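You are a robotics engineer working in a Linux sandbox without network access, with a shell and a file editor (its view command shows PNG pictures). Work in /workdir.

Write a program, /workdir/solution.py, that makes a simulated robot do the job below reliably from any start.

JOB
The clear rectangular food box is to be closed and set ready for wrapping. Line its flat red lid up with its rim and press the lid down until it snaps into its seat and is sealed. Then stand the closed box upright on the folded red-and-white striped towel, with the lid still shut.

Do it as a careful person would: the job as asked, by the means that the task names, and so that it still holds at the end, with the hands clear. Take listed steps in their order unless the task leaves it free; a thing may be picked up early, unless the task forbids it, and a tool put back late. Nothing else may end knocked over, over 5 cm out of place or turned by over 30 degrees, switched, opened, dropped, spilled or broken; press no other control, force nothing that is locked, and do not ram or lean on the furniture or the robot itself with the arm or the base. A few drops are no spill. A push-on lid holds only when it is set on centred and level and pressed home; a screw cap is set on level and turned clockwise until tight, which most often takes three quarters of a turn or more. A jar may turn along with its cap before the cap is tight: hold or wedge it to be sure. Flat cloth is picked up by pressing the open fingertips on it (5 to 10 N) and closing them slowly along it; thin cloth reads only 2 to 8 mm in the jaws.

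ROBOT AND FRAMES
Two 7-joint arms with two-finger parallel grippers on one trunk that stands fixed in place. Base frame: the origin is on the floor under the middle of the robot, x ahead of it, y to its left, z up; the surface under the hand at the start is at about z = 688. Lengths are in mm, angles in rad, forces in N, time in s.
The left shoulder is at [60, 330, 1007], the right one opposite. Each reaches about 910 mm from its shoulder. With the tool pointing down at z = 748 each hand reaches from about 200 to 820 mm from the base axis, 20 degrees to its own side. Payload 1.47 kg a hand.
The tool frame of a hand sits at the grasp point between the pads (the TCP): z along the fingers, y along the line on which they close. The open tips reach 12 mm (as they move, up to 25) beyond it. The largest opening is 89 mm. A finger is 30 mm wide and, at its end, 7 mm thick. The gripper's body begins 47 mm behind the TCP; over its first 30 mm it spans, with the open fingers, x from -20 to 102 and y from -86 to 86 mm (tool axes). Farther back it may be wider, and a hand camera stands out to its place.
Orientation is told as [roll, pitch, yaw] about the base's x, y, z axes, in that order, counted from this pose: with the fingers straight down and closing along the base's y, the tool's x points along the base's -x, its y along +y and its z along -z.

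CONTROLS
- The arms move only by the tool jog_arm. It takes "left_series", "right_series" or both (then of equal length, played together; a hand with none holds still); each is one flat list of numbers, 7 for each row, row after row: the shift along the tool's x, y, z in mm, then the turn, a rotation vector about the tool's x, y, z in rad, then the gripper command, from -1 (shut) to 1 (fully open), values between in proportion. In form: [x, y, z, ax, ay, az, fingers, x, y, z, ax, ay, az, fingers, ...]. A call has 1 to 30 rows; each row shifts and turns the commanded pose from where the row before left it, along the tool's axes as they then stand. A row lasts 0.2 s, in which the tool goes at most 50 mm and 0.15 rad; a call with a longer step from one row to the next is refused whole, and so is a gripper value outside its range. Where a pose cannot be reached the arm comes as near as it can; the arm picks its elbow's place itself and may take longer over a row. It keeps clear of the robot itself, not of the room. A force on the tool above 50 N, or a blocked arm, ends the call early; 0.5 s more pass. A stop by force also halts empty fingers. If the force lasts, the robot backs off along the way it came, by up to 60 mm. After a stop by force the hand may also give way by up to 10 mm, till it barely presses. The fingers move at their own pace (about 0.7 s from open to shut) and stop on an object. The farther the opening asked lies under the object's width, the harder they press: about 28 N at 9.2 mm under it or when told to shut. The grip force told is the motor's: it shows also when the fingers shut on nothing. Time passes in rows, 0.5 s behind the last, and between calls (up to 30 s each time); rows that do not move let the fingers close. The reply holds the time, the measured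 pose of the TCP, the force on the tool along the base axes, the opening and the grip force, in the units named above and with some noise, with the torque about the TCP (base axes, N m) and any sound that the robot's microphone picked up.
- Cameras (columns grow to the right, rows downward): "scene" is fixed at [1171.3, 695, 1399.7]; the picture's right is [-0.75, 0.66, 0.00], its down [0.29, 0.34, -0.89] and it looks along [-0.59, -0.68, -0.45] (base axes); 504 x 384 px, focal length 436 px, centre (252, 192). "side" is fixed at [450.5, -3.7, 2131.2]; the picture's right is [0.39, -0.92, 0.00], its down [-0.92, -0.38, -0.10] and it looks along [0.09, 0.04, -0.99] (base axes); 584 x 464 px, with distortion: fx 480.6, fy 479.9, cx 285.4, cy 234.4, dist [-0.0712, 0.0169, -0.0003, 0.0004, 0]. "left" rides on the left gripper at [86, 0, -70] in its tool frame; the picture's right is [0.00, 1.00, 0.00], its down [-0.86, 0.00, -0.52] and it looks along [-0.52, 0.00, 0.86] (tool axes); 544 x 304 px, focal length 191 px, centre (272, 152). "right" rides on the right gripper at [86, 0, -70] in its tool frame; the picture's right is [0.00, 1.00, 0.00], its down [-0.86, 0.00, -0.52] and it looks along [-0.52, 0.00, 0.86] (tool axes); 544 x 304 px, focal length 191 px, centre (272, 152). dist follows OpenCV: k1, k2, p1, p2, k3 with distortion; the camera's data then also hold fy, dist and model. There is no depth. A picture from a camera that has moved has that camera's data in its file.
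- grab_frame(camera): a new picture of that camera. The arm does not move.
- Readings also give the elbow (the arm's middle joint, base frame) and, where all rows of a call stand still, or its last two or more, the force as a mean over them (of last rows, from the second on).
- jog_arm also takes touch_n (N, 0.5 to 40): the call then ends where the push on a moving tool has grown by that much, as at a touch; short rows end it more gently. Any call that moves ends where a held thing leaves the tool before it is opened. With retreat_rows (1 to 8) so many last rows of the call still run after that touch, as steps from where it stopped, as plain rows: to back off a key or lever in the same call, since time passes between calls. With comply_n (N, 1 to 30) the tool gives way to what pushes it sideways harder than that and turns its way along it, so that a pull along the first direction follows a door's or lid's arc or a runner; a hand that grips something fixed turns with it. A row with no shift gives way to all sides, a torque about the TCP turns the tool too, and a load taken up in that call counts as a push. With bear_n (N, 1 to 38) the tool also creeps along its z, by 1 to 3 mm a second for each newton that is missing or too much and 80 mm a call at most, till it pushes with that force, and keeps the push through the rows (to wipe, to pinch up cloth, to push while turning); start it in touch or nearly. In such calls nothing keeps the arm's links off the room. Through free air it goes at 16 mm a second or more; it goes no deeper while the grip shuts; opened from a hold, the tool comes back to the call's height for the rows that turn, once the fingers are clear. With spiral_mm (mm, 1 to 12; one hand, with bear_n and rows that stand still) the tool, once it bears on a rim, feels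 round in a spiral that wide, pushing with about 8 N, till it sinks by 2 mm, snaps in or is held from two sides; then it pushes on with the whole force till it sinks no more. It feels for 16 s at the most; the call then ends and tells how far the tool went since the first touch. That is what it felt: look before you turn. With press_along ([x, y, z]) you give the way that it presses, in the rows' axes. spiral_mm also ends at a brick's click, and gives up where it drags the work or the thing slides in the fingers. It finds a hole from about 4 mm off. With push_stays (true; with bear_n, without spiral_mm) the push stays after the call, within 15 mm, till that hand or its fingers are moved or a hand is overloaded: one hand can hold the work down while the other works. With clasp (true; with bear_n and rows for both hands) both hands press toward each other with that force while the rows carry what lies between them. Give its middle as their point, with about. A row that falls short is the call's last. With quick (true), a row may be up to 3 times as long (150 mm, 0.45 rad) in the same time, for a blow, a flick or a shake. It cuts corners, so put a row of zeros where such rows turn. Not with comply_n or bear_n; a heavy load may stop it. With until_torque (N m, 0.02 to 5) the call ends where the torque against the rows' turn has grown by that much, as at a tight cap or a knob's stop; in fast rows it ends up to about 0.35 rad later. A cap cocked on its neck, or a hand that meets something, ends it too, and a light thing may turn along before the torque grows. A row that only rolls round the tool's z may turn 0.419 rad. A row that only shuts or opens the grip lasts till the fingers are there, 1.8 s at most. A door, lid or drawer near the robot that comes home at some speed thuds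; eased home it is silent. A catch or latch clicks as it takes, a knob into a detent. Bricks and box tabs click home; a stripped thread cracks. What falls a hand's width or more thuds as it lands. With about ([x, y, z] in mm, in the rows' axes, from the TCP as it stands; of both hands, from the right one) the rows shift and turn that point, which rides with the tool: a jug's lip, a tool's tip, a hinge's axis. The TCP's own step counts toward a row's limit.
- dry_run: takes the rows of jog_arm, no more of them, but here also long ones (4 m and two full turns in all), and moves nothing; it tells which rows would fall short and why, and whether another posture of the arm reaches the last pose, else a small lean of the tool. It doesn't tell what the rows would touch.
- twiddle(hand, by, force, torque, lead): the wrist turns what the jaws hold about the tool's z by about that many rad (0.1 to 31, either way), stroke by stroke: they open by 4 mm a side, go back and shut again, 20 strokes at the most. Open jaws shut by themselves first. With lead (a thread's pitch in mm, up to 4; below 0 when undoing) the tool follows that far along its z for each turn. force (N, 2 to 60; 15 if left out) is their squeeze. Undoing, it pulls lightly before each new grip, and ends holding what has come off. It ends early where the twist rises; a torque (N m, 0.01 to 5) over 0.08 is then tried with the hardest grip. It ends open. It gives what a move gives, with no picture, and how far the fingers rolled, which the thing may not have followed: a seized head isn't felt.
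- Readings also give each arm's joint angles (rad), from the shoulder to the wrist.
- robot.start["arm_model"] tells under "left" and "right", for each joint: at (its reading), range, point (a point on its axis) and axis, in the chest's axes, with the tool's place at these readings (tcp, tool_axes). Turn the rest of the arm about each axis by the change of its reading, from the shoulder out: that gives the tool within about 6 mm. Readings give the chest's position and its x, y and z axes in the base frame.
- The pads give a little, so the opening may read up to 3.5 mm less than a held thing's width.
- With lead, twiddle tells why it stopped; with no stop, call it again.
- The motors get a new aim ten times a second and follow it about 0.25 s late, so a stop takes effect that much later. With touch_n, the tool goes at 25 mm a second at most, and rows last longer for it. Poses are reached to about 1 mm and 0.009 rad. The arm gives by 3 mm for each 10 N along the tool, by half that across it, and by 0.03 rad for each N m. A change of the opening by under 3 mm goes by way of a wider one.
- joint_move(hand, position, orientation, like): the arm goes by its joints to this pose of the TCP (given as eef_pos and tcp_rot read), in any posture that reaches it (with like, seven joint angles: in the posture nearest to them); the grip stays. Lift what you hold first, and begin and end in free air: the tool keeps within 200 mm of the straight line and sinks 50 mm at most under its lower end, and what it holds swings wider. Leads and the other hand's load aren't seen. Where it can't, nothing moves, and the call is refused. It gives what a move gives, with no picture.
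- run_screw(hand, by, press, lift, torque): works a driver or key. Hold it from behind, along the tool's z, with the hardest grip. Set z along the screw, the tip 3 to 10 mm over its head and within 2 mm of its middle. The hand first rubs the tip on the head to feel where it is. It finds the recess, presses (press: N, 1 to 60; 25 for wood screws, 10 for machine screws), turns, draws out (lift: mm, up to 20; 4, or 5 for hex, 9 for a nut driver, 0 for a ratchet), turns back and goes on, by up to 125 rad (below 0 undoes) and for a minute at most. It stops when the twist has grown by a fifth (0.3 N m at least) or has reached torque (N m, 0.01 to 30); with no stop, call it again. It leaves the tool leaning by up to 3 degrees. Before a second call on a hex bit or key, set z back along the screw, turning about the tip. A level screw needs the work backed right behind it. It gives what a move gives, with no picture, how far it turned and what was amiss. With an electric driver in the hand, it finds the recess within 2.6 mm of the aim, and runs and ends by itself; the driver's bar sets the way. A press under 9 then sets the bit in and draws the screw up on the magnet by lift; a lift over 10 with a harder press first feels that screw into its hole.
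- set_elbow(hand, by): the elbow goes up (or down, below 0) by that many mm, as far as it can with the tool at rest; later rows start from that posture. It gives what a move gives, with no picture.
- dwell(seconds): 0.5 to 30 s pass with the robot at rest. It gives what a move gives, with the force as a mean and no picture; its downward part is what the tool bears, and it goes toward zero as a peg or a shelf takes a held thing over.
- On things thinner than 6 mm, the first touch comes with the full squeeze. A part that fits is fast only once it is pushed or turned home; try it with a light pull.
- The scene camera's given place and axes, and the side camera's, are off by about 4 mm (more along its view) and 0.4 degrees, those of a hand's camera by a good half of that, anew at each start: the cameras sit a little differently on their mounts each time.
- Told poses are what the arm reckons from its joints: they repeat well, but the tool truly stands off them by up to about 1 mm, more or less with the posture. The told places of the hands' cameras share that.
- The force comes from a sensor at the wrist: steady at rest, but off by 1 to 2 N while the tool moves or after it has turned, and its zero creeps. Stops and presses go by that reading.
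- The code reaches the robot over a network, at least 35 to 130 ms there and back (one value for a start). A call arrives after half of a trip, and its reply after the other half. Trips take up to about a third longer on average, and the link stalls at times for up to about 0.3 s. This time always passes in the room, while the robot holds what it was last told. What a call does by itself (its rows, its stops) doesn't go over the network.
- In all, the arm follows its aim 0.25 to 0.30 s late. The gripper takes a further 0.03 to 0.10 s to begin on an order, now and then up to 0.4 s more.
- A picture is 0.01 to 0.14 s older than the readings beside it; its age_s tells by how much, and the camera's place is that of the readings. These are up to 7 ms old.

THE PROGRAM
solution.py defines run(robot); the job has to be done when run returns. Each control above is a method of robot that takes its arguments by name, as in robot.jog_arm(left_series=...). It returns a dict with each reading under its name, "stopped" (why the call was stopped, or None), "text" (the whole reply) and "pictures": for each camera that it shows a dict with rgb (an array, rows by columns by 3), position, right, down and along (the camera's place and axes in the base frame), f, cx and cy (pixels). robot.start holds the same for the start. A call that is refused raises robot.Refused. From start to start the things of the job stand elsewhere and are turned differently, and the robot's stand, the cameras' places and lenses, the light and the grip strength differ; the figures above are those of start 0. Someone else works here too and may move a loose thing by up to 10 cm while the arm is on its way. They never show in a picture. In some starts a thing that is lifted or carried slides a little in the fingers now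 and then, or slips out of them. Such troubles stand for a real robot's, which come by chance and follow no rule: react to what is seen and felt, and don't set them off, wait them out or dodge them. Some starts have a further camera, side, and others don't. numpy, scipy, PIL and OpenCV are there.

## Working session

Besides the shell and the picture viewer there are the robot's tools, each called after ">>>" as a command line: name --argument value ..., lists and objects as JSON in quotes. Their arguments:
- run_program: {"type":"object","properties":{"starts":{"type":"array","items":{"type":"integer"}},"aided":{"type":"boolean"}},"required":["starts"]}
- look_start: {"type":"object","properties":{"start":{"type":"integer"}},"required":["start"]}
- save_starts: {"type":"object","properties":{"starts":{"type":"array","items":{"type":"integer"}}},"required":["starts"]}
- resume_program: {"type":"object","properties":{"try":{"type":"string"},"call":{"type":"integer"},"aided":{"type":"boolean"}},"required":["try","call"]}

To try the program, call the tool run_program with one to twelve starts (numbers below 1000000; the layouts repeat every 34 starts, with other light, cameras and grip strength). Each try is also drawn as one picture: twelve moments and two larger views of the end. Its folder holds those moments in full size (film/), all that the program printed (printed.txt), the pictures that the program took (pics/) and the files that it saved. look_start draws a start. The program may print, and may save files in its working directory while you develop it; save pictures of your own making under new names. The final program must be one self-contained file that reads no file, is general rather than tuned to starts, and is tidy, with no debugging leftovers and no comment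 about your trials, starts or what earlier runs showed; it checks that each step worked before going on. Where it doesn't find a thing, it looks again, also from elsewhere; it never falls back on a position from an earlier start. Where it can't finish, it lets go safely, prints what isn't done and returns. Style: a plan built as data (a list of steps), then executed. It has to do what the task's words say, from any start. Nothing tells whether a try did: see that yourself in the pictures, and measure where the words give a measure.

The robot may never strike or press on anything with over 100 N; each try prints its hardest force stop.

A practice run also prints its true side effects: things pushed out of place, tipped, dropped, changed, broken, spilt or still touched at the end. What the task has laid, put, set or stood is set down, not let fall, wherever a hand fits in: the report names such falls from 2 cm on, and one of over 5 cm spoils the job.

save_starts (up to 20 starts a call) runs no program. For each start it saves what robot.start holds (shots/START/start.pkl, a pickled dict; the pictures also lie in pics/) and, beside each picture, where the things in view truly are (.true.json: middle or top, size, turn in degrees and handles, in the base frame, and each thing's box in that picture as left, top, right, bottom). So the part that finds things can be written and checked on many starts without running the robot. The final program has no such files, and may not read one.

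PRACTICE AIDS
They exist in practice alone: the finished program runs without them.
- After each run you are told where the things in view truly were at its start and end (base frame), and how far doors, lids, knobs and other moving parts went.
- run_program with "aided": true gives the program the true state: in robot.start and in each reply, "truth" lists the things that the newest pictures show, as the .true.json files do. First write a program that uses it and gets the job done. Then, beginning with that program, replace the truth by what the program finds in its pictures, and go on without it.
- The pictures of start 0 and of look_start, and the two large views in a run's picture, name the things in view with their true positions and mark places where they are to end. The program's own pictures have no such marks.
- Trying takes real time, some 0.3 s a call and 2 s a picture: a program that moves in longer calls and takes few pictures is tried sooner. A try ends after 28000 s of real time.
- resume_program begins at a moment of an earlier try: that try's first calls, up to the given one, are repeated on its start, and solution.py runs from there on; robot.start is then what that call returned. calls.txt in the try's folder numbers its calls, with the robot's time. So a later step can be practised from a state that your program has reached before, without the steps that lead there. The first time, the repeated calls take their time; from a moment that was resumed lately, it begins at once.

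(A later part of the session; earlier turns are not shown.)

```bash
cd /workdir && cat src/d_plan.py && cat dev/p7.py && cat dev/ends.py
```

```text
# ---------------------------------------------------------------------------------------- planning

LID_LIFT = BOX.height + 12          # the carried lid's tabs clear the rim
BOX_LIFT = TOWEL.height + 15        # the carried box clears the towel
PEEP = shift(0, 46, LID_LIFT)       # from here, beside the box, the clasping hands' cameras see its rim
NUDGE = shift(6, 14, SEAT + 1.5)    # seating the lid pushes the box about this far
# The fingertips and the gripper's heel hang low in the body grip; here in the gripped box's frame.
LOW_PARTS = np.array([[x, side * y, 0] for x, y in ((-45, 52), (-75, 52), (-150, 22), (-200, 22)) for side in (-1, 1)])
REACH_IN = 75                       # the body grip is entered from this far back

# The clasped lid's way onto the rim: x, y, its skirt's height over the rim, pitch and roll (degrees).
# The fit is too close to aim at. So a low tab, a low side of the skirt and a low end of it are in
# turn hooked outside the rim, and push the light box into line while the lid comes level.
HOOK_TAB = [(-8, 0, 12, -5, 0), (6, 0, 12, -5, 0), (11, 0, 5, 0, 0)]
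HOOK_SKIRT = [(10.5, -7, 5, 0, 0), (10.5, -7, 1.5, 1, 8), (10.5, 8, 1, 1, 8), (10.5, 12, -2, 2.5, 0),
              (7.5, 13, -2.5, 2.5, 0), (6, 14, -5.5, 0, 0)]


def over_rim(x, y, height, pitch, roll):
    return shift(x, y, BOX.height + height) @ turn("y", pitch * DEG) @ turn("x", roll * DEG) @ shift(z=-TAB_DROP)


def options(*choices):
    """All combinations of the choices, one array for each."""
    return np.array(list(itertools.product(*choices)), float).T


def strain(room):
    """The cost of a posture with that much room."""
    return np.where(room > 0.03, 150 * (0.45 - room).clip(0), math.inf)


def best(costs):
    """Along the first axis: the cheapest option's index and its cost."""
    return costs.argmin(0), costs.min(0)


def plan_clasp(chains, lid, boxes):
    """For each place of the box, each hand's lean for taking the lid there, and the cost."""
    lid, boxes = leftward(lid), leftward(boxes)
    lifted = levelled(lid, boxes[0, 2, 3] + LID_LIFT)
    path = [lid, lifted, between(lifted, boxes @ PEEP, 0.5), boxes @ PEEP, boxes @ over_rim(*HOOK_TAB[0]),
            boxes @ over_rim(*HOOK_SKIRT[1]), boxes @ NUDGE, boxes @ NUDGE @ shift(z=45)]
    leans = np.array([0, 12, 24]) * DEG
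    chosen, total = {}, 0
    for hand in HANDS:
        grips = clasp_grip(hand, leans)[:, None]
        room = chains[hand].room([lid @ clasp_grip(hand, leans, 20, 75)[:, None]] + [pose @ grips for pose in path])
        index, cost = best(strain(room) + np.abs(leans[:, None]) / DEG / 2)
        chosen[hand], total = leans[index], total + cost
    return chosen, total + 0.1 * np.abs(yaw_of(boxes) - yaw_of(lid)) / DEG


def plan_press(chains, lids, leans=(0,)):
    """For each place of the seated lid: the hand and the pose that touch its middle, and the cost."""
    middles = lids @ shift(z=PANEL)
    hands, poses, costs = [], [], []
    for hand, lean in itertools.product(HANDS, leans):
        pose = place(*at(middles).T, bearing(chains[hand].shoulder, middles)) @ fingertips(lean * DEG)
        hands.append(hand)
        poses.append(pose)
        costs.append(strain(chains[hand].room([shift(z=50) @ pose, pose])) + 4 * lean)
    index, cost = best(np.array(costs))
    return np.array(hands)[index], np.array(poses)[index, np.arange(len(lids))], cost


def carry_path(boxes, towel, cleared, swivel):
    """The closed box's poses to the towel. It goes by way of `cleared`, the place that the lid has
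    left, since that is known to be free."""
    lifted = levelled(boxes, towel[2, 3] + BOX_LIFT)
    goal = place(*at(towel), yaw_of(boxes) + swivel) @ shift(z=TOWEL.height)
    detour = np.where(apart(boxes, towel) > TOWEL.length, 0.6, 0.0)[..., None]
    corner = lifted.copy()
    corner[..., :2, 3] += detour * (at(cleared) - at(boxes))[..., :2]
    over = levelled(goal, towel[2, 3] + BOX_LIFT)
    return [lifted, corner, between(corner, over, 0.5), over, goal]


def nearest_hand(chains, thing):
    return min(HANDS, key=lambda hand: apart(chains[hand].shoulder, thing))


def plan_carry(chains, boxes, towel, cleared):
    """For each place of the closed box, gripped at its -x end by the hand on the towel's side: the
    turn on the way to the towel, and the cost. The wrist runs low in this grip, so it is kept from
    going or swinging further out than need be, among the other things on the counter."""
    swivels = np.arange(-45, 46, 15) * DEG
    path = [boxes] + carry_path(boxes, towel, cleared, swivels[:, None])
    tools = [backed(boxes @ BODY_GRIP, REACH_IN)] + [pose @ BODY_GRIP for pose in path]
    room = chains[nearest_hand(chains, towel)].room(tools + [backed(tools[-1], REACH_IN)], towel[2, 3] + 10)
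    first, last = (apart(pose @ shift(-330), np.eye(4)) - apart(pose, np.eye(4)) for pose in (boxes, path[-1]))
    beyond, swung = np.maximum(first, last), last - last[swivels == 0]
    costs = strain(room) + np.where(beyond < 140, 0.1 * beyond.clip(0), math.inf) + np.abs(swivels[:, None]) / DEG / 10
    chosen = swivels[(costs + 0.3 * swung.clip(0)).argmin(0)]
    return chosen, np.where(grip_is_clear(boxes, towel), costs.min(0), math.inf)


def grip_is_clear(boxes, towel):
    """Whether the hand stays off the towel in the body grip."""
    raised = boxes[..., 2, 3] > towel[2, 3] + TOWEL.height / 2
    return raised | (outside(apply(boxes, LOW_PARTS), towel, TOWEL).min(-1) > 5)


def plan_drag(chains, box, towel, cleared):
    """The hand, its pose on the lid and a place, toward `cleared`, where the closed box can be gripped."""
    share, spin = options((0.2, 0.35, 0.5, 0.65, 0.8), np.arange(0, 360, 15) * DEG)
    goals = box @ turn("z", spin)
    goals[:, :2, 3] += np.outer(share, at(cleared) - at(box))[:, :2]
    cost = plan_carry(chains, goals, towel, cleared)[1] + 40 * share + 0.3 * np.abs(wrap(spin, math.pi)) / DEG
    cost[outside(apply(goals, outline(BOX)), towel, TOWEL).min(-1) < 10] = math.inf
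    goal = facing(goals[cost.argmin()], box)
    side, lean = options((-1, 1), np.array([0, 15]) * DEG)
    grips = shift(z=SEAT + PANEL + 16) @ turn("z", side * math.pi / 2) @ AHEAD @ turn("y", lean)
    path = [box @ shift(z=50), box, between(box, goal, 0.5), goal, goal @ shift(z=50)]
    costs = np.array([strain(chains[hand].room([pose @ grips for pose in path])) + lean / DEG for hand in HANDS])
    if not np.isfinite(cost.min() + costs.min()):
        raise Setback("the closed box is out of reach")
    hand, index = np.unravel_index(costs.argmin(), costs.shape)
    return HANDS[hand], grips[index], goal


def clearance(boxes, lid, towel):
    """How far the box keeps from the towel, the lid and the fingers that will clasp the lid."""
    rim = apply(boxes, outline(BOX, step=15))
    fingers = Size(LID.length + 80, 30, 0, 5)
    return np.min([outside(rim, *other).min(-1) for other in ((lid, LID), (lid, fingers), (towel, TOWEL))], 0)


def workable(chains, boxes, lid, towel):
    """The cost of closing the box at each of these places and carrying it off by its -x end."""
    closed = boxes.copy()
    closed[:, :2, 3] = at(leftward(boxes) @ NUDGE)[:, :2]
    cost = np.where(grip_is_clear(closed, towel) & (clearance(closed, lid, towel) > 4), 0.0, math.inf)
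    for part in (lambda some: plan_press(chains, closed[some] @ shift(z=SEAT)),
                 lambda some: plan_carry(chains, closed[some], towel, lid),
                 lambda some: plan_clasp(chains, lid, boxes[some])):
        alive = np.isfinite(cost)
        if alive.any():
            cost[alive] += part(alive)[-1]
    return cost


def slide_path(box, goals, lid, spin):
    """The open box's poses to each goal: it does its turning while still clear of the lid."""
    away = at(goals) - at(lid)
    spare = (165 / np.linalg.norm(away, axis=-1, keepdims=True) - 1).clip(0)
    way = at(goals) + spare * away - at(box)
    path = [place(*np.moveaxis(at(box) + share * way, -1, 0), yaw_of(box) + share ** 1.5 * spin)
            for share in np.linspace(0, 1, 7)[1:]]
    return path + [place(*np.moveaxis(at(goals), -1, 0), yaw_of(box) + spin)]


def work_place(chains, box, lid, towel, free_place):
    """The best place for closing the box, on the stretch from the lid toward a place known to be free."""
    along, across, yaw = options(range(100, 221, 15), range(-75, 76, 25), np.arange(0, 360, 10) * DEG)
    spots = at(place(*at(lid), bearing(lid, free_place)) @ shift(along, across))
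    goals = place(spots[:, 0], spots[:, 1], box[2, 3], yaw)
    spin = wrap(yaw - yaw_of(box), math.pi)
    free = np.min([clearance(pose, lid, towel) for pose in slide_path(box, goals, lid, spin)[1:]], 0)
    keep = (free > 8) & (clearance(goals, lid, towel) > 18)
    cost = workable(chains, goals[keep], lid, towel) + 0.3 * np.abs(across[keep]) + 0.1 * along[keep]
    if not np.isfinite(cost).any():
        raise Setback("no place for the box suits both arms")
    return goals[keep][cost.argmin()]


def plan_slide(chains, box, goal, lid):
    """The hand, the pinch (as taken and as carried) and the box's path to the goal. Where no pinch
    lasts all the way, the path leaves some of the turning to a second pinch."""
    wall, along, side, lean, tip = options(range(4), (0, -40, 40), (-1, 1), np.array([0, 12, 24, 34]) * DEG,
                                           np.array([0, 10, 20]) * DEG)
    keep = (wall % 2 == 1) | (along == 0)
    wall, along, side, lean, tip = (values[keep] for values in (wall, along, side, lean, tip))
    taken, carried = wall_grip(wall, along, side, lean, tip), wall_grip(wall, along, side, lean)
    effort = 0.5 * lean / DEG + 3 * tip / DEG + 0.1 * np.abs(along) + 12 * (wall % 2 == 0)
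    spin = wrap(yaw_of(goal) - yaw_of(box), math.pi)
    plans = []
    for hand, share in itertools.product(HANDS, (1, 0.5, 0)):
        path = slide_path(box, goal, lid, share * spin)[:None if share == 1 else -1]
        tools = [backed(box @ taken, 60), box @ taken, path[0] @ taken, path[1] @ taken]
        tools += [pose @ carried for pose in path[2:]]
        index, cost = best(strain(chains[hand].room(tools + [backed(tools[-1], 60)])) + effort + 150 * (1 - share))
        plans.append((cost, hand, taken[index], carried[index], path))
    cost, *plan = min(plans, key=lambda entry: entry[0])
    if not np.isfinite(cost):
        raise Setback("the box is out of reach")
    return plan


def plan_views(chains, mounts, thing):
    """Hands and poses from which their cameras look down on a thing, the best first."""
    back, height = options((0, 60, 120, 180, 260, -50), (240, 300))
    plans = []
    for hand, slant in itertools.product(HANDS, np.array([0, 30, -30]) * DEG):
        eye, along = mounts[hand]
        lean = np.arctan2(back, height - BOX.height) + math.atan2(-along[0], along[2]) - 12 * DEG
        poses = (place(*at(thing), bearing(chains[hand].shoulder, thing) + slant) @ shift(-back, 0, height)
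                 @ AHEAD @ turn("y", lean) @ shift(*-eye))
        too_low = np.where(poses[:, 2, 3] < thing[2, 3] + 140, math.inf, 0)
        index, cost = best(strain(chains[hand].room([poses])) + 0.2 * np.abs(back) + 0.1 * height + too_low)
        plans.append((cost + 10 * abs(slant) + 100 * (hand != nearest_hand(chains, thing)), hand, poses[index]))
    return [plan for cost, *plan in sorted(plans, key=lambda entry: entry[0]) if np.isfinite(cost)]


exec(open('/workdir/dev/p1.py').read().split("if __name__")[0])
g=rig(4); w,_=truth(4); ch=g.chains
W=work_place(ch,w['box'],w['lid'],w['towel'],w['box']); print('site',pp(W),'clearance %.1f'%clearance(W,w['lid'],w['towel']))
for B in (W,place(440,275,910,90*DEG)):
    ends=B@turn('z',np.array([0,math.pi])); closed=ends.copy(); closed[:,:2,3]=at(leftward(ends)@NUDGE)[:,:2]
    print(pp(B),'clear %.1f'%clearance(B,w['lid'],w['towel']),'nudged clear',clearance(closed,w['lid'],w['towel']),'grip',grip_is_clear(closed,w['towel']),'press',plan_press(ch,closed@shift(z=SEAT))[-1],'carry',plan_carry(ch,closed,w['towel'],w['lid'])[-1],'clasp',plan_clasp(ch,w['lid'],ends)[-1],'=>',workable(ch,ends,w['lid'],w['towel']))
import sys,glob,cv2,numpy as np
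tiles=[]
for r in sorted(glob.glob('/workdir/runs/'+sys.argv[1])):
    f=sorted(glob.glob(r+'/film/*.png'))[-1]; im=cv2.resize(cv2.imread(f),(400,305))
    cv2.putText(im,r.split('_')[-1],(6,22),0,0.7,(0,255,255),2); tiles.append(im)
while len(tiles)%4: tiles.append(np.zeros_like(tiles[0]))
cv2.imwrite('/workdir/dev/ends.png',np.vstack([np.hstack(tiles[i:i+4]) for i in range(0,len(tiles),4)]))
```

```bash
cd /workdir && cat src/a_base.py src/c_arms.py
```

```text
"""Close the clear food box with its red lid and stand it on the striped towel.

The lid is wider than a gripper opens, so both hands clasp it by its ends. The open box is first
slid to a place that both arms reach. The closed box is carried by its body, under the lid's skirt.
Poses are 4 x 4 matrices (mm); a thing's frame lies under its middle, with x along its long side.
"""
import contextlib
import itertools
import math
import re
from collections import namedtuple

import cv2
import numpy as np
from scipy.spatial.transform import Rotation

HANDS = ("left", "right")
DEG = math.pi / 180

Size = namedtuple("Size", "length width height corner")
BOX = Size(162, 90, 61, 21)         # at the rim
LID = Size(170, 98, 27, 25)         # standing on its two end tabs
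TOWEL = Size(161, 161, 17, 6)
TAB_DROP = 10                       # how far the tabs hang below the lid's skirt
SEAT = 40.5                         # height of the shut lid's frame over the box's
PANEL = 23                          # height of the lid's sunken middle in its own frame

OPEN = 89                           # the jaws' widest opening
FINGER = 30                         # a finger's width
TIP = 24                            # shut fingertips reach this far past the TCP


class Setback(Exception):
    """A step did not work, or things are not as it expected."""


class Unseen(Setback):
    """The pictures do not show a thing."""


# ---------------------------------------------------------------------------------------- geometry

def shift(x=0.0, y=0.0, z=0.0):
    offset = np.stack(np.broadcast_arrays(x, y, z), -1)
    pose = np.tile(np.eye(4), offset.shape[:-1] + (1, 1))
    pose[..., :3, 3] = offset
    return pose


def turn(axis, angle):
    i, j = {"x": (1, 2), "y": (2, 0), "z": (0, 1)}[axis]
    pose = np.tile(np.eye(4), np.shape(angle) + (1, 1))
    pose[..., i, i] = pose[..., j, j] = np.cos(angle)
    pose[..., j, i], pose[..., i, j] = np.sin(angle), -np.sin(angle)
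    return pose


def place(x, y, z, yaw):
    return shift(x, y, z) @ turn("z", yaw)


def at(pose):
    return pose[..., :3, 3]


def yaw_of(pose):
    return np.arctan2(pose[..., 1, 0], pose[..., 0, 0])


def tilt_of(pose):
    return math.acos(min(1.0, pose[2, 2]))


def levelled(pose, z):
    return place(pose[..., 0, 3], pose[..., 1, 3], z, yaw_of(pose))


def leftward(pose):
    """The same place of a symmetric thing, with its x axis pointing to the robot's left."""
    return pose @ turn("z", np.where(pose[..., 1, 0] < 0, math.pi, 0.0))


def facing(pose, like):
    """The same place of a symmetric thing, turned end for end if that is nearer to `like`."""
    return pose @ turn("z", math.pi * (pose[:3, 0] @ like[:3, 0] < 0))


def wrap(angle, period=2 * math.pi):
    return (angle + period / 2) % period - period / 2


def apart(a, b):
    """Level distance between two poses."""
    return np.linalg.norm(at(a)[..., :2] - at(b)[..., :2], axis=-1)


def bearing(a, b):
    """The level direction from one pose to another."""
    way = at(b) - at(a)
    return np.arctan2(way[..., 1], way[..., 0])


def drift(a, b):
    """About how far the ends of the box or the lid move from one pose to the other."""
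    return apart(a, b) + LID.length / 2 * abs(wrap(yaw_of(a) - yaw_of(b), math.pi))


def between(a, b, share):
    """The level pose that share of the way from a to b."""
    point = at(a) + share * (at(b) - at(a))
    return place(*np.moveaxis(point, -1, 0), yaw_of(a) + share * wrap(yaw_of(b) - yaw_of(a)))


def apply(pose, points):
    return points @ np.swapaxes(pose[..., :3, :3], -1, -2) + at(pose)[..., None, :]


def outline(size, z=0.0, inset=0.0, step=6.0):
    """Evenly spaced points round a thing's rounded rectangle, anticlockwise."""
    angle = np.concatenate([np.linspace(k, k + 1, 12) for k in range(4)]) * math.pi / 2
    signs = np.repeat([[1, 1], [-1, 1], [-1, -1], [1, -1]], 12, 0)
    points = (signs * (np.array(size[:2]) / 2 - size.corner)
              + (size.corner - inset) * np.c_[np.cos(angle), np.sin(angle)])
    points = resample(points, round(2 * (size.length + size.width - size.corner) / step))
    return np.c_[points, np.full(len(points), z)]


def resample(loop, count):
    closed = np.vstack([loop, loop[:1]])
    run = np.r_[0, np.cumsum(np.linalg.norm(np.diff(closed, axis=0), axis=1))]
    marks = np.linspace(0, run[-1], count, endpoint=False)
    return np.stack([np.interp(marks, run, column) for column in closed.T], 1)


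def outside(points, pose, size):
    """Level distance of the points from a thing's outline, below zero within it."""
    local = (points[..., :2] - pose[:2, 3]) @ pose[:2, :2]
    over = np.abs(local) - (np.array(size[:2]) / 2 - size.corner)
    return np.linalg.norm(over.clip(0), axis=-1) + over.max(-1).clip(None, 0) - size.corner


# ------------------------------------------------------------------------------------------- grips

DOWN = np.diag([-1.0, 1.0, -1.0, 1.0])      # the tool at roll, pitch and yaw zero
AHEAD = turn("z", math.pi) @ DOWN           # fingers down, camera toward +x
WALL_LEAN = 6 * DEG                         # the box's walls taper by this much
BODY_GRIP = shift(-57, 0, 23.5) @ AHEAD @ turn("y", 67 * DEG)


def face_grip(normal, distance, along, z, outward, side, lean):
    """The tool from above at an upright face of a thing, closing across that face. The wrist leans
    off the face by `outward`, and by `lean` away from the camera, which is on the given side."""
    return (turn("z", normal) @ shift(distance, along, z) @ turn("y", outward)
            @ turn("z", side * math.pi / 2) @ AHEAD @ turn("y", lean))


def wall_grip(wall, along, side, lean, tip=0.0):
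    """A pinch on one of the open box's four walls; `tip` leans it further, for more reach."""
    distance = np.where(wall % 2, BOX.width, BOX.length) / 2 - 5
    return face_grip(wall * math.pi / 2, distance, along, BOX.height - 1, WALL_LEAN + tip, side, lean)


def clasp_grip(hand, lean, gap=0.0, z=0.0):
    """Shut fingers that bear with their step on the lid's tab, both cameras on its -y side."""
    normal, side = (0.0, -1) if hand == "left" else (math.pi, 1)
    return face_grip(normal, LID.length / 2 + gap, 0, 21 + z, 13 * DEG, side, lean) @ shift(0, 13 * side, -14)


def fingertips(lean):
    """Shut fingers that stand on a level face; if they lean, on the edge away from the camera."""
    return AHEAD @ turn("y", lean) @ shift(FINGER / 2 * np.sign(lean), 0, -TIP)


def backed(pose, distance):
    """The tool drawn back along its own axis."""
    return pose @ shift(z=-distance)


# -------------------------------------------------------------------------------------------- arms

class Chain:
    """One arm's kinematics in the base frame, for many postures at once."""

    def __init__(self, model, chest, chest_axes):
        to_base = np.array(chest_axes, float)
        self.zero = np.array(model["at"], float)
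        self.low, self.high = np.array(model["range"], float).T
        self.low[3], self.high[3] = 0.55, 2.8           # the elbow neither stretched nor folded
        self.low[5] = 0.2                               # the wrist bent, always the same way
        self.points = np.array(model["point"]) @ to_base + chest
        self.axes = np.array(model["axis"]) @ to_base
        self.axes /= np.linalg.norm(self.axes, axis=1, keepdims=True)
        self.cross = np.cross(np.eye(3), self.axes[:, None])
        self.tool = shift(*np.array(model["tcp"]) @ to_base + chest)
        self.tool[:3, :3] = Rotation.from_matrix((np.array(model["tool_axes"]) @ to_base).T).as_matrix()
        self.shoulder = shift(*self.points[0])

    def forward(self, q):
        """The tool's poses, and each joint's place and axis."""
        angle = (q - self.zero)[..., None, None]
        turns = np.eye(3) + np.sin(angle) * self.cross + (1 - np.cos(angle)) * (self.cross @ self.cross)
        moved = shift(np.zeros(len(q)))
        points, axes = np.empty((2, len(q), 7, 3))
        for i in range(7):
            points[:, i] = moved[:, :3, :3] @ self.points[i] + at(moved)
            axes[:, i] = moved[:, :3, :3] @ self.axes[i]
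            moved[:, :3, :3] = moved[:, :3, :3] @ turns[:, i]
            moved[:, :3, 3] = points[:, i] - moved[:, :3, :3] @ self.points[i]
        return moved @ self.tool, points, axes

    def guess(self, poses):
        wrist = at(backed(poses, 200)) - at(self.shoulder)
        q = np.tile([0, 0.1, 0, 1.7, 0, 1.5, 0], (len(poses), 1))
        q[:, 0] = np.arctan2(wrist[:, 1], wrist[:, 0])
        rest = np.linalg.inv(self.forward(q)[0]) @ poses
        q[:, 6] = np.arctan2(rest[:, 1, 0] - rest[:, 0, 1], rest[:, 0, 0] + rest[:, 1, 1])
        return q

    def solve(self, poses, seed=None, floor=-math.inf):
        """Elbow-up postures for the poses and the room they leave, in rad to the nearest joint
        limit; below zero where a pose is out of reach or the wrist would touch the floor level."""
        q = self.guess(poses) if seed is None else seed.copy()
        todo = np.arange(len(q))
        for _ in range(25):
            tool, points, axes = self.forward(q[todo])
            twist = poses[todo, :3, :3] @ np.swapaxes(tool[:, :3, :3], 1, 2)
            miss = np.c_[(at(poses[todo]) - at(tool)) / 300, Rotation.from_matrix(twist).as_rotvec()]
            columns = np.concatenate([np.cross(axes, at(tool)[:, None] - points) / 300, axes], 2)
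            columns[:, 2] = 0
            damped = np.swapaxes(columns, 1, 2) @ columns + 2e-3 * np.eye(6)
            step = (columns @ np.linalg.solve(damped, miss[..., None]))[..., 0]
            q[todo] += step / np.maximum(1, np.abs(step).max(1, keepdims=True) / 0.4)
            todo = todo[np.linalg.norm(miss, axis=1) > 4e-3]
            if not len(todo):
                break
        if seed is None:
            q[:, 6] = wrap(q[:, 6])
        room = np.minimum(q - self.low, self.high - q).min(1)
        _, points, axes = self.forward(q)
        wrist = np.minimum(points[:, 5, 2], points[:, 5, 2] + 60 * axes[:, 5, 2]) - 45
        room = np.minimum(room, (wrist - floor) / 100)
        room[todo] = -1
        return q, room

    def room(self, path, floor=-math.inf):
        """The least room along a path, given as a list of equally shaped arrays of poses."""
        path = np.broadcast_arrays(*path)
        least = np.full(path[0].shape[:-2], math.inf).ravel()
        alive, q = np.arange(len(least)), None
        for poses in path:
            if len(alive):
                q, room = self.solve(poses.reshape(-1, 4, 4)[alive], q, floor)
                least[alive] = np.minimum(least[alive], room)
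                alive, q = alive[room > 0], q[room > 0]
        return least.reshape(path[0].shape[:-2])


class Rig:
    """The robot's controls in terms of poses, with the latest readings."""

    def __init__(self, robot):
        self.robot = robot
        self.now = dict(robot.start)
        self.chains = {hand: Chain(self.now["arm_model"][hand], self.now["chest position"], self.now["chest axes"])
                       for hand in HANDS}
        self.opening = {hand: self.width(hand) for hand in HANDS}
        self.sounds = []

    def call(self, control, **arguments):
        reply = getattr(self.robot, control)(**arguments)
        self.now.update(reply)
        self.sounds += [line for line in reply["text"].splitlines() if line.startswith("heard")]
        return reply

    def pose(self, hand):
        pose = shift(*self.now[hand + "_eef_pos"])
        pose[:3, :3] = Rotation.from_euler("xyz", self.now[hand + "_tcp_rot"]).as_matrix()
        return pose @ DOWN

    def width(self, hand):
        return self.now[hand + "_width"]

    def force(self, hand):
        return np.array(self.now[hand + "_wrist_force"])

    def command(self, hand):
        return min(1.0, 2 * self.opening[hand] / OPEN - 1)

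    def rows(self, paths, step, about=None):
        """Each hand's rows through its poses, all hands reaching their n-th pose together."""
        poses = {hand: self.pose(hand) for hand in paths}
        points = {hand: np.r_[0.0, 0, 0, 1] if about is None else np.linalg.solve(pose, np.r_[about, 1])
                  for hand, pose in poses.items()}
        rows = {hand: [] for hand in paths}
        for goals in zip(*paths.values()):
            legs = {hand: ((goal - poses[hand])[:3] @ points[hand],
                           Rotation.from_matrix(poses[hand][:3, :3].T @ goal[:3, :3]).as_rotvec())
                    for hand, goal in zip(paths, goals)}
            count = math.ceil(max(max(np.linalg.norm(way) / step, np.linalg.norm(twist) / min(0.14, step / 120), 1)
                                  for way, twist in legs.values()))
            for (hand, (way, twist)), goal in zip(legs.items(), goals):
                for k in range(count):
                    axes = poses[hand][:3, :3] @ Rotation.from_rotvec(twist * k / count).as_matrix()
                    rows[hand].append([*way @ axes / count, *twist / count, self.command(hand)])
                poses[hand] = goal
        return rows

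    def play(self, rows, **options):
        """Run the rows; False if the robot ended them early."""
        for first in range(0, len(next(iter(rows.values()))), 30):
            series = {hand + "_series": np.ravel(part[first:first + 30]).tolist() for hand, part in rows.items()}
            reply = self.call("jog_arm", **series, **options)
            if reply["stopped"]:
                return False
        return True

    def still(self, hand, count):
        return [[0.0] * 6 + [self.command(hand)]] * count

    def miss(self, hand, goal):
        return np.linalg.norm(at(backed(self.pose(hand), 100)) - at(backed(goal, 100)))

    def move(self, paths, step=40):
        """Take the hands through their poses, `step` mm a row, and check that they arrive."""
        if not self.play(self.rows(paths, step)):
            raise Setback("a move was stopped: %s" % self.now["stopped"])
        for tolerance in (2.5, 8):
            late = {hand: path[-1:] for hand, path in paths.items() if self.miss(hand, path[-1]) > tolerance}
            if late and (tolerance == 8 or not self.play(self.rows(late, step))):
                raise Setback("the %s hand did not get to its place" % next(iter(late)))

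    def feel(self, paths, step=5, touch=3):
        """Move gently; True if a hand touched something on the way."""
        return not self.play(self.rows(paths, step), touch_n=touch)

    def travel(self, goals):
        """Straight through free air, each wrist turning the way round that its joints allow."""
        shares = np.linspace(0, 1, 7)[1:, None]
        paths = {}
        for hand, goal in goals.items():
            chain, start = self.chains[hand], at(self.pose(hand))
            q = np.array(self.now[hand + "_joint angles"])
            path = chain.forward(q + shares * (chain.solve(goal[None])[0] - q))[0]
            path[:, :3, 3] = start + shares * (at(goal) - start)
            paths[hand] = [*path[:-1], goal]
        self.move(paths, 48)

    def swing(self, hand, goal):
        """Go by the joints, into the elbow-up posture."""
        like = self.chains[hand].solve(goal[None])[0][0]
        angles = Rotation.from_matrix((goal @ DOWN)[:3, :3]).as_euler("xyz")
        self.call("joint_move", hand=hand, position=at(goal).tolist(), orientation=angles.tolist(), like=like.tolist())
        if self.miss(hand, goal) > 15:
            raise Setback("the %s arm did not get into its posture" % hand)

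    def fingers(self, hand, opening):
        self.opening[hand] = opening
        self.play({hand: self.still(hand, 2)})

    def clasp(self, paths, middle, step):
        """Carry what lies between the hands, pressing on it from both sides."""
        rows = {hand: part + self.still(hand, 2) for hand, part in self.rows(paths, step, middle).items()}
        about = np.linalg.solve(self.pose("right"), np.r_[middle, 1])[:3]
        return self.play(rows, clasp=True, bear_n=15, about=about.tolist())
```

```bash
cd /workdir && cat src/b_eyes.py && cat dev/p1.py && python dev/ends.py '038_*' && ls runs | tail -15
```

```text
# ------------------------------------------------------------------------------------------ seeing

NEAREST = 20                        # what is nearer to a camera is left out
TAPER = 12                          # how far the box's foot is set in from its rim

# The shapes that are fitted to the pictures, each as points on its convex hull.
LID_PROFILE = ((8, 0), (24.5, 0), (26.5, 2), (27.5, 7.5))           # height, inset
LID_TABS = list(itertools.product((-84, 84), (-19, 19), [0]))
LID_HULL = np.vstack([outline(Size(168, 96.5, 0, 29.5), z, inset, 4) for z, inset in LID_PROFILE] + [LID_TABS])
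RIM = outline(Size(164, 91, 0, 29), 59, 0, 4)
BOX_HULL = np.vstack([RIM, outline(Size(164, 91, 0, 29), 2, TAPER, 4)])
FINGER_PROFILE = ((45, 11), (51.5, 11), (53.5, -25), (45, -25))     # y and z in the tool's frame
OPEN_FINGERS = [np.array([[x, side * y, z] for x in (-16, 14.5) for y, z in FINGER_PROFILE]) for side in (-1, 1)]

# How a thing is looked for: the map that shows it, its outline, the heights of its foot and its
# top, how far the foot is set in, the grain of the search, and the widths of the patches to wipe
# from the map and of the gaps to fill in it.
Look = namedtuple("Look", "channel size foot top taper cell wipe fill")
LOOKS = {"lid": Look("red", Size(169, 97, 0, 29), 8, 26, 0, 8, 40, 0),
         "box": Look("tint", Size(161, 89, 0, 26), 2, BOX.height, TAPER, 4, 0, 0),
         "towel": Look("red", TOWEL, 2, TOWEL.height - 2, 0, 8, 0, 24)}


class View:
    """A picture's camera, and maps of it in which a thing stands about 1 above its surroundings:
    "red" for the lid and the towel, "tint" for the clear box's faint tint. NaN means unknown."""

    def __init__(self, picture, error, correction=0.0):
        self.eye = np.array(picture["position"], float) + correction
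        self.axes = np.array([picture[name] for name in ("right", "down", "along")], float)
        self.focal = np.array([picture["f"], picture.get("fy", picture["f"])])
        self.centre = np.array([picture["cx"], picture["cy"]]) - 0.5
        self.dist = picture.get("dist", np.zeros(5))
        self.error = error
        rgb = cv2.GaussianBlur(picture["rgb"].astype(np.float32), (0, 0), 0.6) + 1
        least, most = rgb.min(2), rgb.max(2)
        unclipped = most < 252
        white = np.median(rgb[unclipped & (least >= np.percentile(least[unclipped], 70))], 0)
        r, g, b = np.moveaxis(rgb * (white.mean() / white), 2, 0)
        green = np.where(unclipped, np.log(g / r), 0)
        pale = (least > 0.35 * white.min()) & (np.abs(green) < 0.13) & (np.abs(np.log(b / g)) < 0.2)
        pale = cv2.erode(np.uint8(pale), np.ones((3, 3))) > 0
        red = ((r - g - np.abs(g - b)) / (r + 25) - 0.06) / 0.24
        strong = (r - g) / (0.8 * cv2.dilate(r - g, np.ones((5, 5))).clip(5))   # low where red bleeds into the dark
        self.maps = {"red": np.minimum(red, strong).clip(0, 1),
                     "tint": np.where(pale, (green - 0.09 * np.log(g)) / 0.03, np.float32(math.nan))}

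    def depth(self, points):
        return (points - self.eye) @ self.axes[2]

    def project(self, points):
        x, y, depth = np.moveaxis((points - self.eye) @ self.axes.T, -1, 0)
        x, y = (np.where(depth > NEAREST, value / depth.clip(NEAREST), 9) for value in (x, y))
        k1, k2, p1, p2, k3 = self.dist
        rr = (x * x + y * y).clip(None, 4)
        scale = 1 + rr * (k1 + rr * (k2 + rr * k3))
        return self.centre + self.focal * np.stack([x * scale + 2 * p1 * x * y + p2 * (rr + 2 * x * x),
                                                    y * scale + 2 * p2 * x * y + p1 * (rr + 2 * y * y)], -1)

    def sample(self, channel, points):
        pixels = self.project(points).astype(np.float32)
        return cv2.remap(self.maps[channel], pixels, None, cv2.INTER_LINEAR, borderValue=math.nan)

    def hide(self, points):
        """Make unknown what lies behind these points' hull."""
        if self.depth(points).min() > NEAREST:
            for values in self.maps.values():
                cv2.fillConvexPoly(values, cv2.convexHull(self.project(points).round().astype(np.int32)), math.nan)

    def edges(self, channel, hull, pose, reach):
        """Where the map falls off near a convex hull's silhouette. For those of its 100 points
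        that have such an edge: the point in the hull's frame, the normal and the offset of the
        plane through the edge and the camera, and the size of a pixel there."""
        points = apply(pose, hull)
        points = points[self.depth(points) > NEAREST]
        if len(points) < len(hull) / 3:
            return np.empty((0, 8))
        points = resample(points[cv2.convexHull(np.float32(self.project(points)), returnPoints=False)[:, 0]], 100)
        normals = np.cross(np.roll(points, -1, 0) - np.roll(points, 1, 0), points - self.eye)
        normals /= np.linalg.norm(normals, axis=1, keepdims=True)
        pixel = np.linalg.norm(points - self.eye, axis=1) / self.focal[0]
        offsets = np.outer(np.maximum(max(reach / 12, 0.7), 0.6 * pixel), np.arange(-15, 16))
        profile = self.sample(channel, points[:, None] + offsets[..., None] * normals[:, None])
        profile = (np.roll(profile, 1, 0) + profile + np.roll(profile, -1, 0)) / 3
        fall = np.nan_to_num(sum(profile[:, 3 - k:28 - k] - profile[:, 3 + k:28 + k] for k in (1, 2, 3)) / 3)
        offsets = offsets[:, 3:-3]
        pick = np.arange(len(points)), (fall / (1 + (offsets / (reach + 2 * pixel[:, None])) ** 2)).argmax(1)
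        marks = np.c_[apply(np.linalg.inv(pose), points), normals, (points * normals).sum(1) + offsets[pick], pixel]
        return marks[fall[pick] > 0.3]


def fit(views, channel, hulls, seed, spread, reaches):
    """The pose near `seed` that lays the hulls' silhouettes on the edges in the views, and the
    share of them that then fits in each view. `spread` is how far the pose may be off along and
    about the base's axes. Each camera may also be off, by its error."""
    pose, slips = seed.copy(), np.zeros((len(views), 3))
    errors = [view.error * math.hypot(1, np.linalg.norm(at(seed) - view.eye) / 500) for view in views]
    stiffness = np.r_[spread, np.repeat(errors, 3)] ** -2.0
    for reach in reaches:
        marks = [np.vstack([view.edges(channel, hull, shift(*slip) @ pose, reach) for hull in hulls])
                 for view, slip in zip(views, slips)]
        owner = np.repeat(np.eye(len(views)), [len(part) for part in marks], 0)
        points, normals, levels, pixel = np.split(np.vstack(marks), [3, 6, 7], 1)
        noise = np.hypot(0.6, 0.5 * pixel[:, 0])
        for scale in np.hypot(noise, reach / np.array([[2], [4], [6]])):
            arms = points @ pose[:3, :3].T
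            miss = levels[:, 0] - (normals * (arms + at(pose) + owner @ slips)).sum(1)
            rates = np.c_[normals, np.cross(arms, normals), np.repeat(owner, 3, 1) * np.tile(normals, len(views))]
            pulls = rates.T * (0.5 * scale / (scale ** 2 + miss ** 2)) ** 2
            turned = Rotation.from_matrix(pose[:3, :3] @ seed[:3, :3].T).as_rotvec()
            gone = np.r_[at(pose) - at(seed), turned, slips.ravel()]
            step = np.linalg.solve(pulls @ rates + np.diag(stiffness), pulls @ miss - stiffness * gone)
            pose[:3, 3] += step[:3]
            pose[:3, :3] = Rotation.from_rotvec(step[3:6]).as_matrix() @ pose[:3, :3]
            slips += step[6:].reshape(-1, 3)
    return pose, (np.abs(miss) < 2 * noise) @ owner / 100 / len(hulls)


def slopes(views, look, plane, near_side):
    """The sum of the views' slopes on a level plane, each of length 1 at the most. A thing's foot
    bounds it on a camera's near side and its top on the far side; only that side's slopes count."""
    total = np.zeros((2,) + plane.shape[:2], np.float32)
    for view in views:
        values = view.sample(look.channel, plane)
        known = np.float32(np.isfinite(values))
        values = np.nan_to_num(values)
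        for operation, width in ((cv2.MORPH_OPEN, look.wipe), (cv2.MORPH_CLOSE, look.fill)):
            values = cv2.morphologyEx(values, operation, np.ones((width // look.cell | 1,) * 2))
        values, weight = (cv2.GaussianBlur(part, (0, 0), 1) for part in (values * known, known))
        slope = np.array(np.gradient(values / weight.clip(0.01))[::-1])
        steepness = np.hypot(*slope)
        x, y, z = np.moveaxis(plane - view.eye, -1, 0)
        near = slope[0] * x + slope[1] * y > -z * steepness * look.taper / (look.top - look.foot)
        total += slope / np.maximum(0.2, steepness) * ((near == near_side) & (weight > 0.8))
    return total


def search(views, look, centre, radius, count=1):
    """The level poses, at the centre's height and within `radius` of it, whose silhouettes agree
    best with the slopes in the views, each with its score: 1 for a full match in one view."""
    margin = math.ceil(math.hypot(*look.size[:2]) / 2 / look.cell) + 1
    ticks = np.arange(-margin - radius // look.cell, margin + radius // look.cell + 1) * look.cell
    yaws = np.linspace(0, math.pi, 180 // look.cell, endpoint=False)
    scores = np.zeros((len(yaws),) + (len(ticks) - 2 * margin,) * 2, np.float32)
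    for height, inset, near_side in ((look.foot, look.taper, True), (look.top, 0, False)):
        plane = centre + np.stack(np.broadcast_arrays(ticks, ticks[:, None], height), -1)
        field = slopes(views, look, plane, near_side)
        for score, ring in zip(scores, apply(turn("z", yaws), outline(look.size, 0, inset, 2))):
            run_x, run_y, _ = (np.roll(ring, -1, 0) - np.roll(ring, 1, 0)).T
            x, y, _ = (ring / look.cell + margin).round().astype(int).T
            for part, inward in zip(field, (-run_y, run_x)):
                kernel = np.zeros((2 * margin + 1,) * 2, np.float32)
                np.add.at(kernel, (y, x), inward / np.hypot(run_x, run_y).sum())
                score += cv2.matchTemplate(part, kernel, cv2.TM_CCORR)
    peaks = scores.max(0)
    y, x = np.nonzero(peaks == cv2.dilate(peaks, np.ones((7, 7))))
    y, x = np.array([y, x])[:, np.argsort(-peaks[y, x])[:count]]
    yaw = yaws[scores[:, y, x].argmax(0)]
    poses = place(centre[0] + ticks[x + margin], centre[1] + ticks[y + margin], centre[2], yaw)
    return list(zip(peaks[y, x], poses))


def find_lid(views, spot, radius, heights, guesses=()):
    """The lid's pose, tilt included; None unless some view shows most of its outline."""
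    matches = [match for z in heights for match in search(views, LOOKS["lid"], np.r_[spot[:2], z], radius)]
    seeds = [pose for _, pose in sorted(matches, key=lambda match: -match[0])[:3]] + list(guesses)
    results = [fit(views, "red", [LID_HULL], seed, (99, 99, 40, 0.1, 0.1, 1), (24, 12, 6, 3)) for seed in seeds]
    pose, shares = max(results, key=lambda result: result[1].sum())
    return pose if shares.max() > 0.55 else None


def find_box(views, centre, radius, before=None):
    """The open box's likeliest pose on the counter, and the shares of its outline in the two views
    that show it best, added up. A place that fits hardly better than its last one is not believed."""
    seeds = [(0.0, pose) for _, pose in search(views, LOOKS["box"], centre, radius, 6)]
    results = []
    for bonus, seed in seeds + ([] if before is None else [(0.08, before)]):
        pose, shares = fit(views, "tint", [RIM, BOX_HULL], seed, (20, 20, 0.5, 1e-3, 1e-3, 0.3), (12, 6, 3, 3))
        results.append((shares.sum() + bonus, pose, np.sort(shares)[-2:].sum()))
    return max(results, key=lambda result: result[0])[1:]


def find_towel(views, lid, centre, radius, before=None):
    """The towel's pose. While too much of it is hidden to tell otherwise, it is where it was."""
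    for view in views:
        view.hide(apply(lid, LID_HULL * [1.12, 1.15, 1]))
    (score, pose), = search(views, LOOKS["towel"], centre, radius)
    if score > 0.7 and (before is None or score > 1.3 * search(views, LOOKS["towel"], at(before), 0)[0][0]):
        return pose
    return before


def camera_error(picture, backdrop, tool):
    """How far a hand's camera sits from its told place, in the tool's axes, going by where it shows
    the open fingers. `backdrop` is a grey picture in which they are dark on a light ground."""
    view = View(picture, 0.01)
    view.maps["dark"] = np.float32(backdrop) / -50
    seen, _ = fit([view], "dark", OPEN_FINGERS, tool, (6, 6, 6, 1e-4, 1e-4, 1e-4), (8, 4, 2, 2))
    return (at(tool) - at(seen)) @ tool[:3, :3]


class Eyes:
    """The cameras, with what has been learnt about how those on the hands sit."""

    def __init__(self, rig):
        self.rig = rig
        self.fixed = [camera for camera in rig.now["pictures"] if camera not in HANDS]
        self.mounts, self.backdrops, self.errors = {}, {}, dict.fromkeys(HANDS, np.zeros(3))
        for hand in HANDS:
            picture, back = rig.now["pictures"][hand], np.linalg.inv(rig.pose(hand))
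            self.mounts[hand] = apply(back, np.array([picture["position"]]))[0], back[:3, :3] @ picture["along"]
            self.backdrops[hand] = picture["rgb"].mean(2) * (rig.width(hand) > OPEN - 1)

    def view(self, camera, calibrate=False):
        picture = self.rig.call("grab_frame", camera=camera)["pictures"][camera]
        if camera in self.fixed:
            return View(picture, 4)
        tool = self.rig.pose(camera)
        if calibrate and self.rig.width(camera) > OPEN - 1:
            self.backdrops[camera] = np.maximum(self.backdrops[camera], picture["rgb"].mean(2))
            self.errors[camera] = camera_error(picture, self.backdrops[camera], tool)
        return View(picture, 1.2, tool[:3, :3] @ self.errors[camera])

    def look(self, *cameras, calibrate=False):
        return [self.view(camera, calibrate) for camera in cameras]
import pickle, json, glob, time, sys
for f in ('a_base','c_arms','d_plan'): exec(open(f'/workdir/src/{f}.py').read())
np.set_printoptions(precision=2, suppress=True, linewidth=170)
def truth(i):
    th={}
    for f in glob.glob(f'/workdir/shots/{i}/pics/*.true.json'):
        for t in json.load(open(f))['things']: th[t['name']]=t
    return {k:place(*th[n]['centre'][:2],910,th[n]['yaw']*DEG) for k,n in (('box','food box'),('lid','lid'),('towel','folded tea towel'))}, th
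class Rb: pass
def rig(i):
    r=Rb(); r.start=pickle.load(open(f'/workdir/shots/{i}/start.pkl','rb')); return Rig(r)
def pp(T): return '(%.0f,%.0f,%.0f°)'%(T[0,3],T[1,3],yaw_of(T)/DEG)
if __name__=='__main__':
  for i in range(20):
    g=rig(i); w,th=truth(i); t=time.time(); ch=g.chains
    W=work_place(ch,w['box'],w['lid'],w['towel'],w['box']); t1=time.time()-t
    le,c1=plan_clasp(ch,w['lid'],W[None]); sw,c2=plan_carry(ch,W[None],w['towel'],w['lid'])
    hand,tk,cr,path=plan_slide(ch,w['box'],W,w['lid'])
    F=np.linalg.inv(leftward(w['lid']))@W
    print(i,'box',pp(w['box']),'W',pp(W),'s,n %.0f %.0f'%(F[0,3],-F[1,3]),'clasp',[round(le[h][0]/DEG) for h in HANDS],c1.round(),'carry',sw/DEG,c2.round(),'slide',hand,at(tk).round(),'lean %.0f'%(math.acos(-tk[2,2])/DEG),len(path),'t %.1f %.1f'%(t1,time.time()-t))
037_start29
037_start30
037_start31
038_start105
038_start106
038_start1234
038_start181
038_start20507
038_start300001
038_start32
038_start33
038_start456789
038_start654321
038_start77777
038_start999983
```

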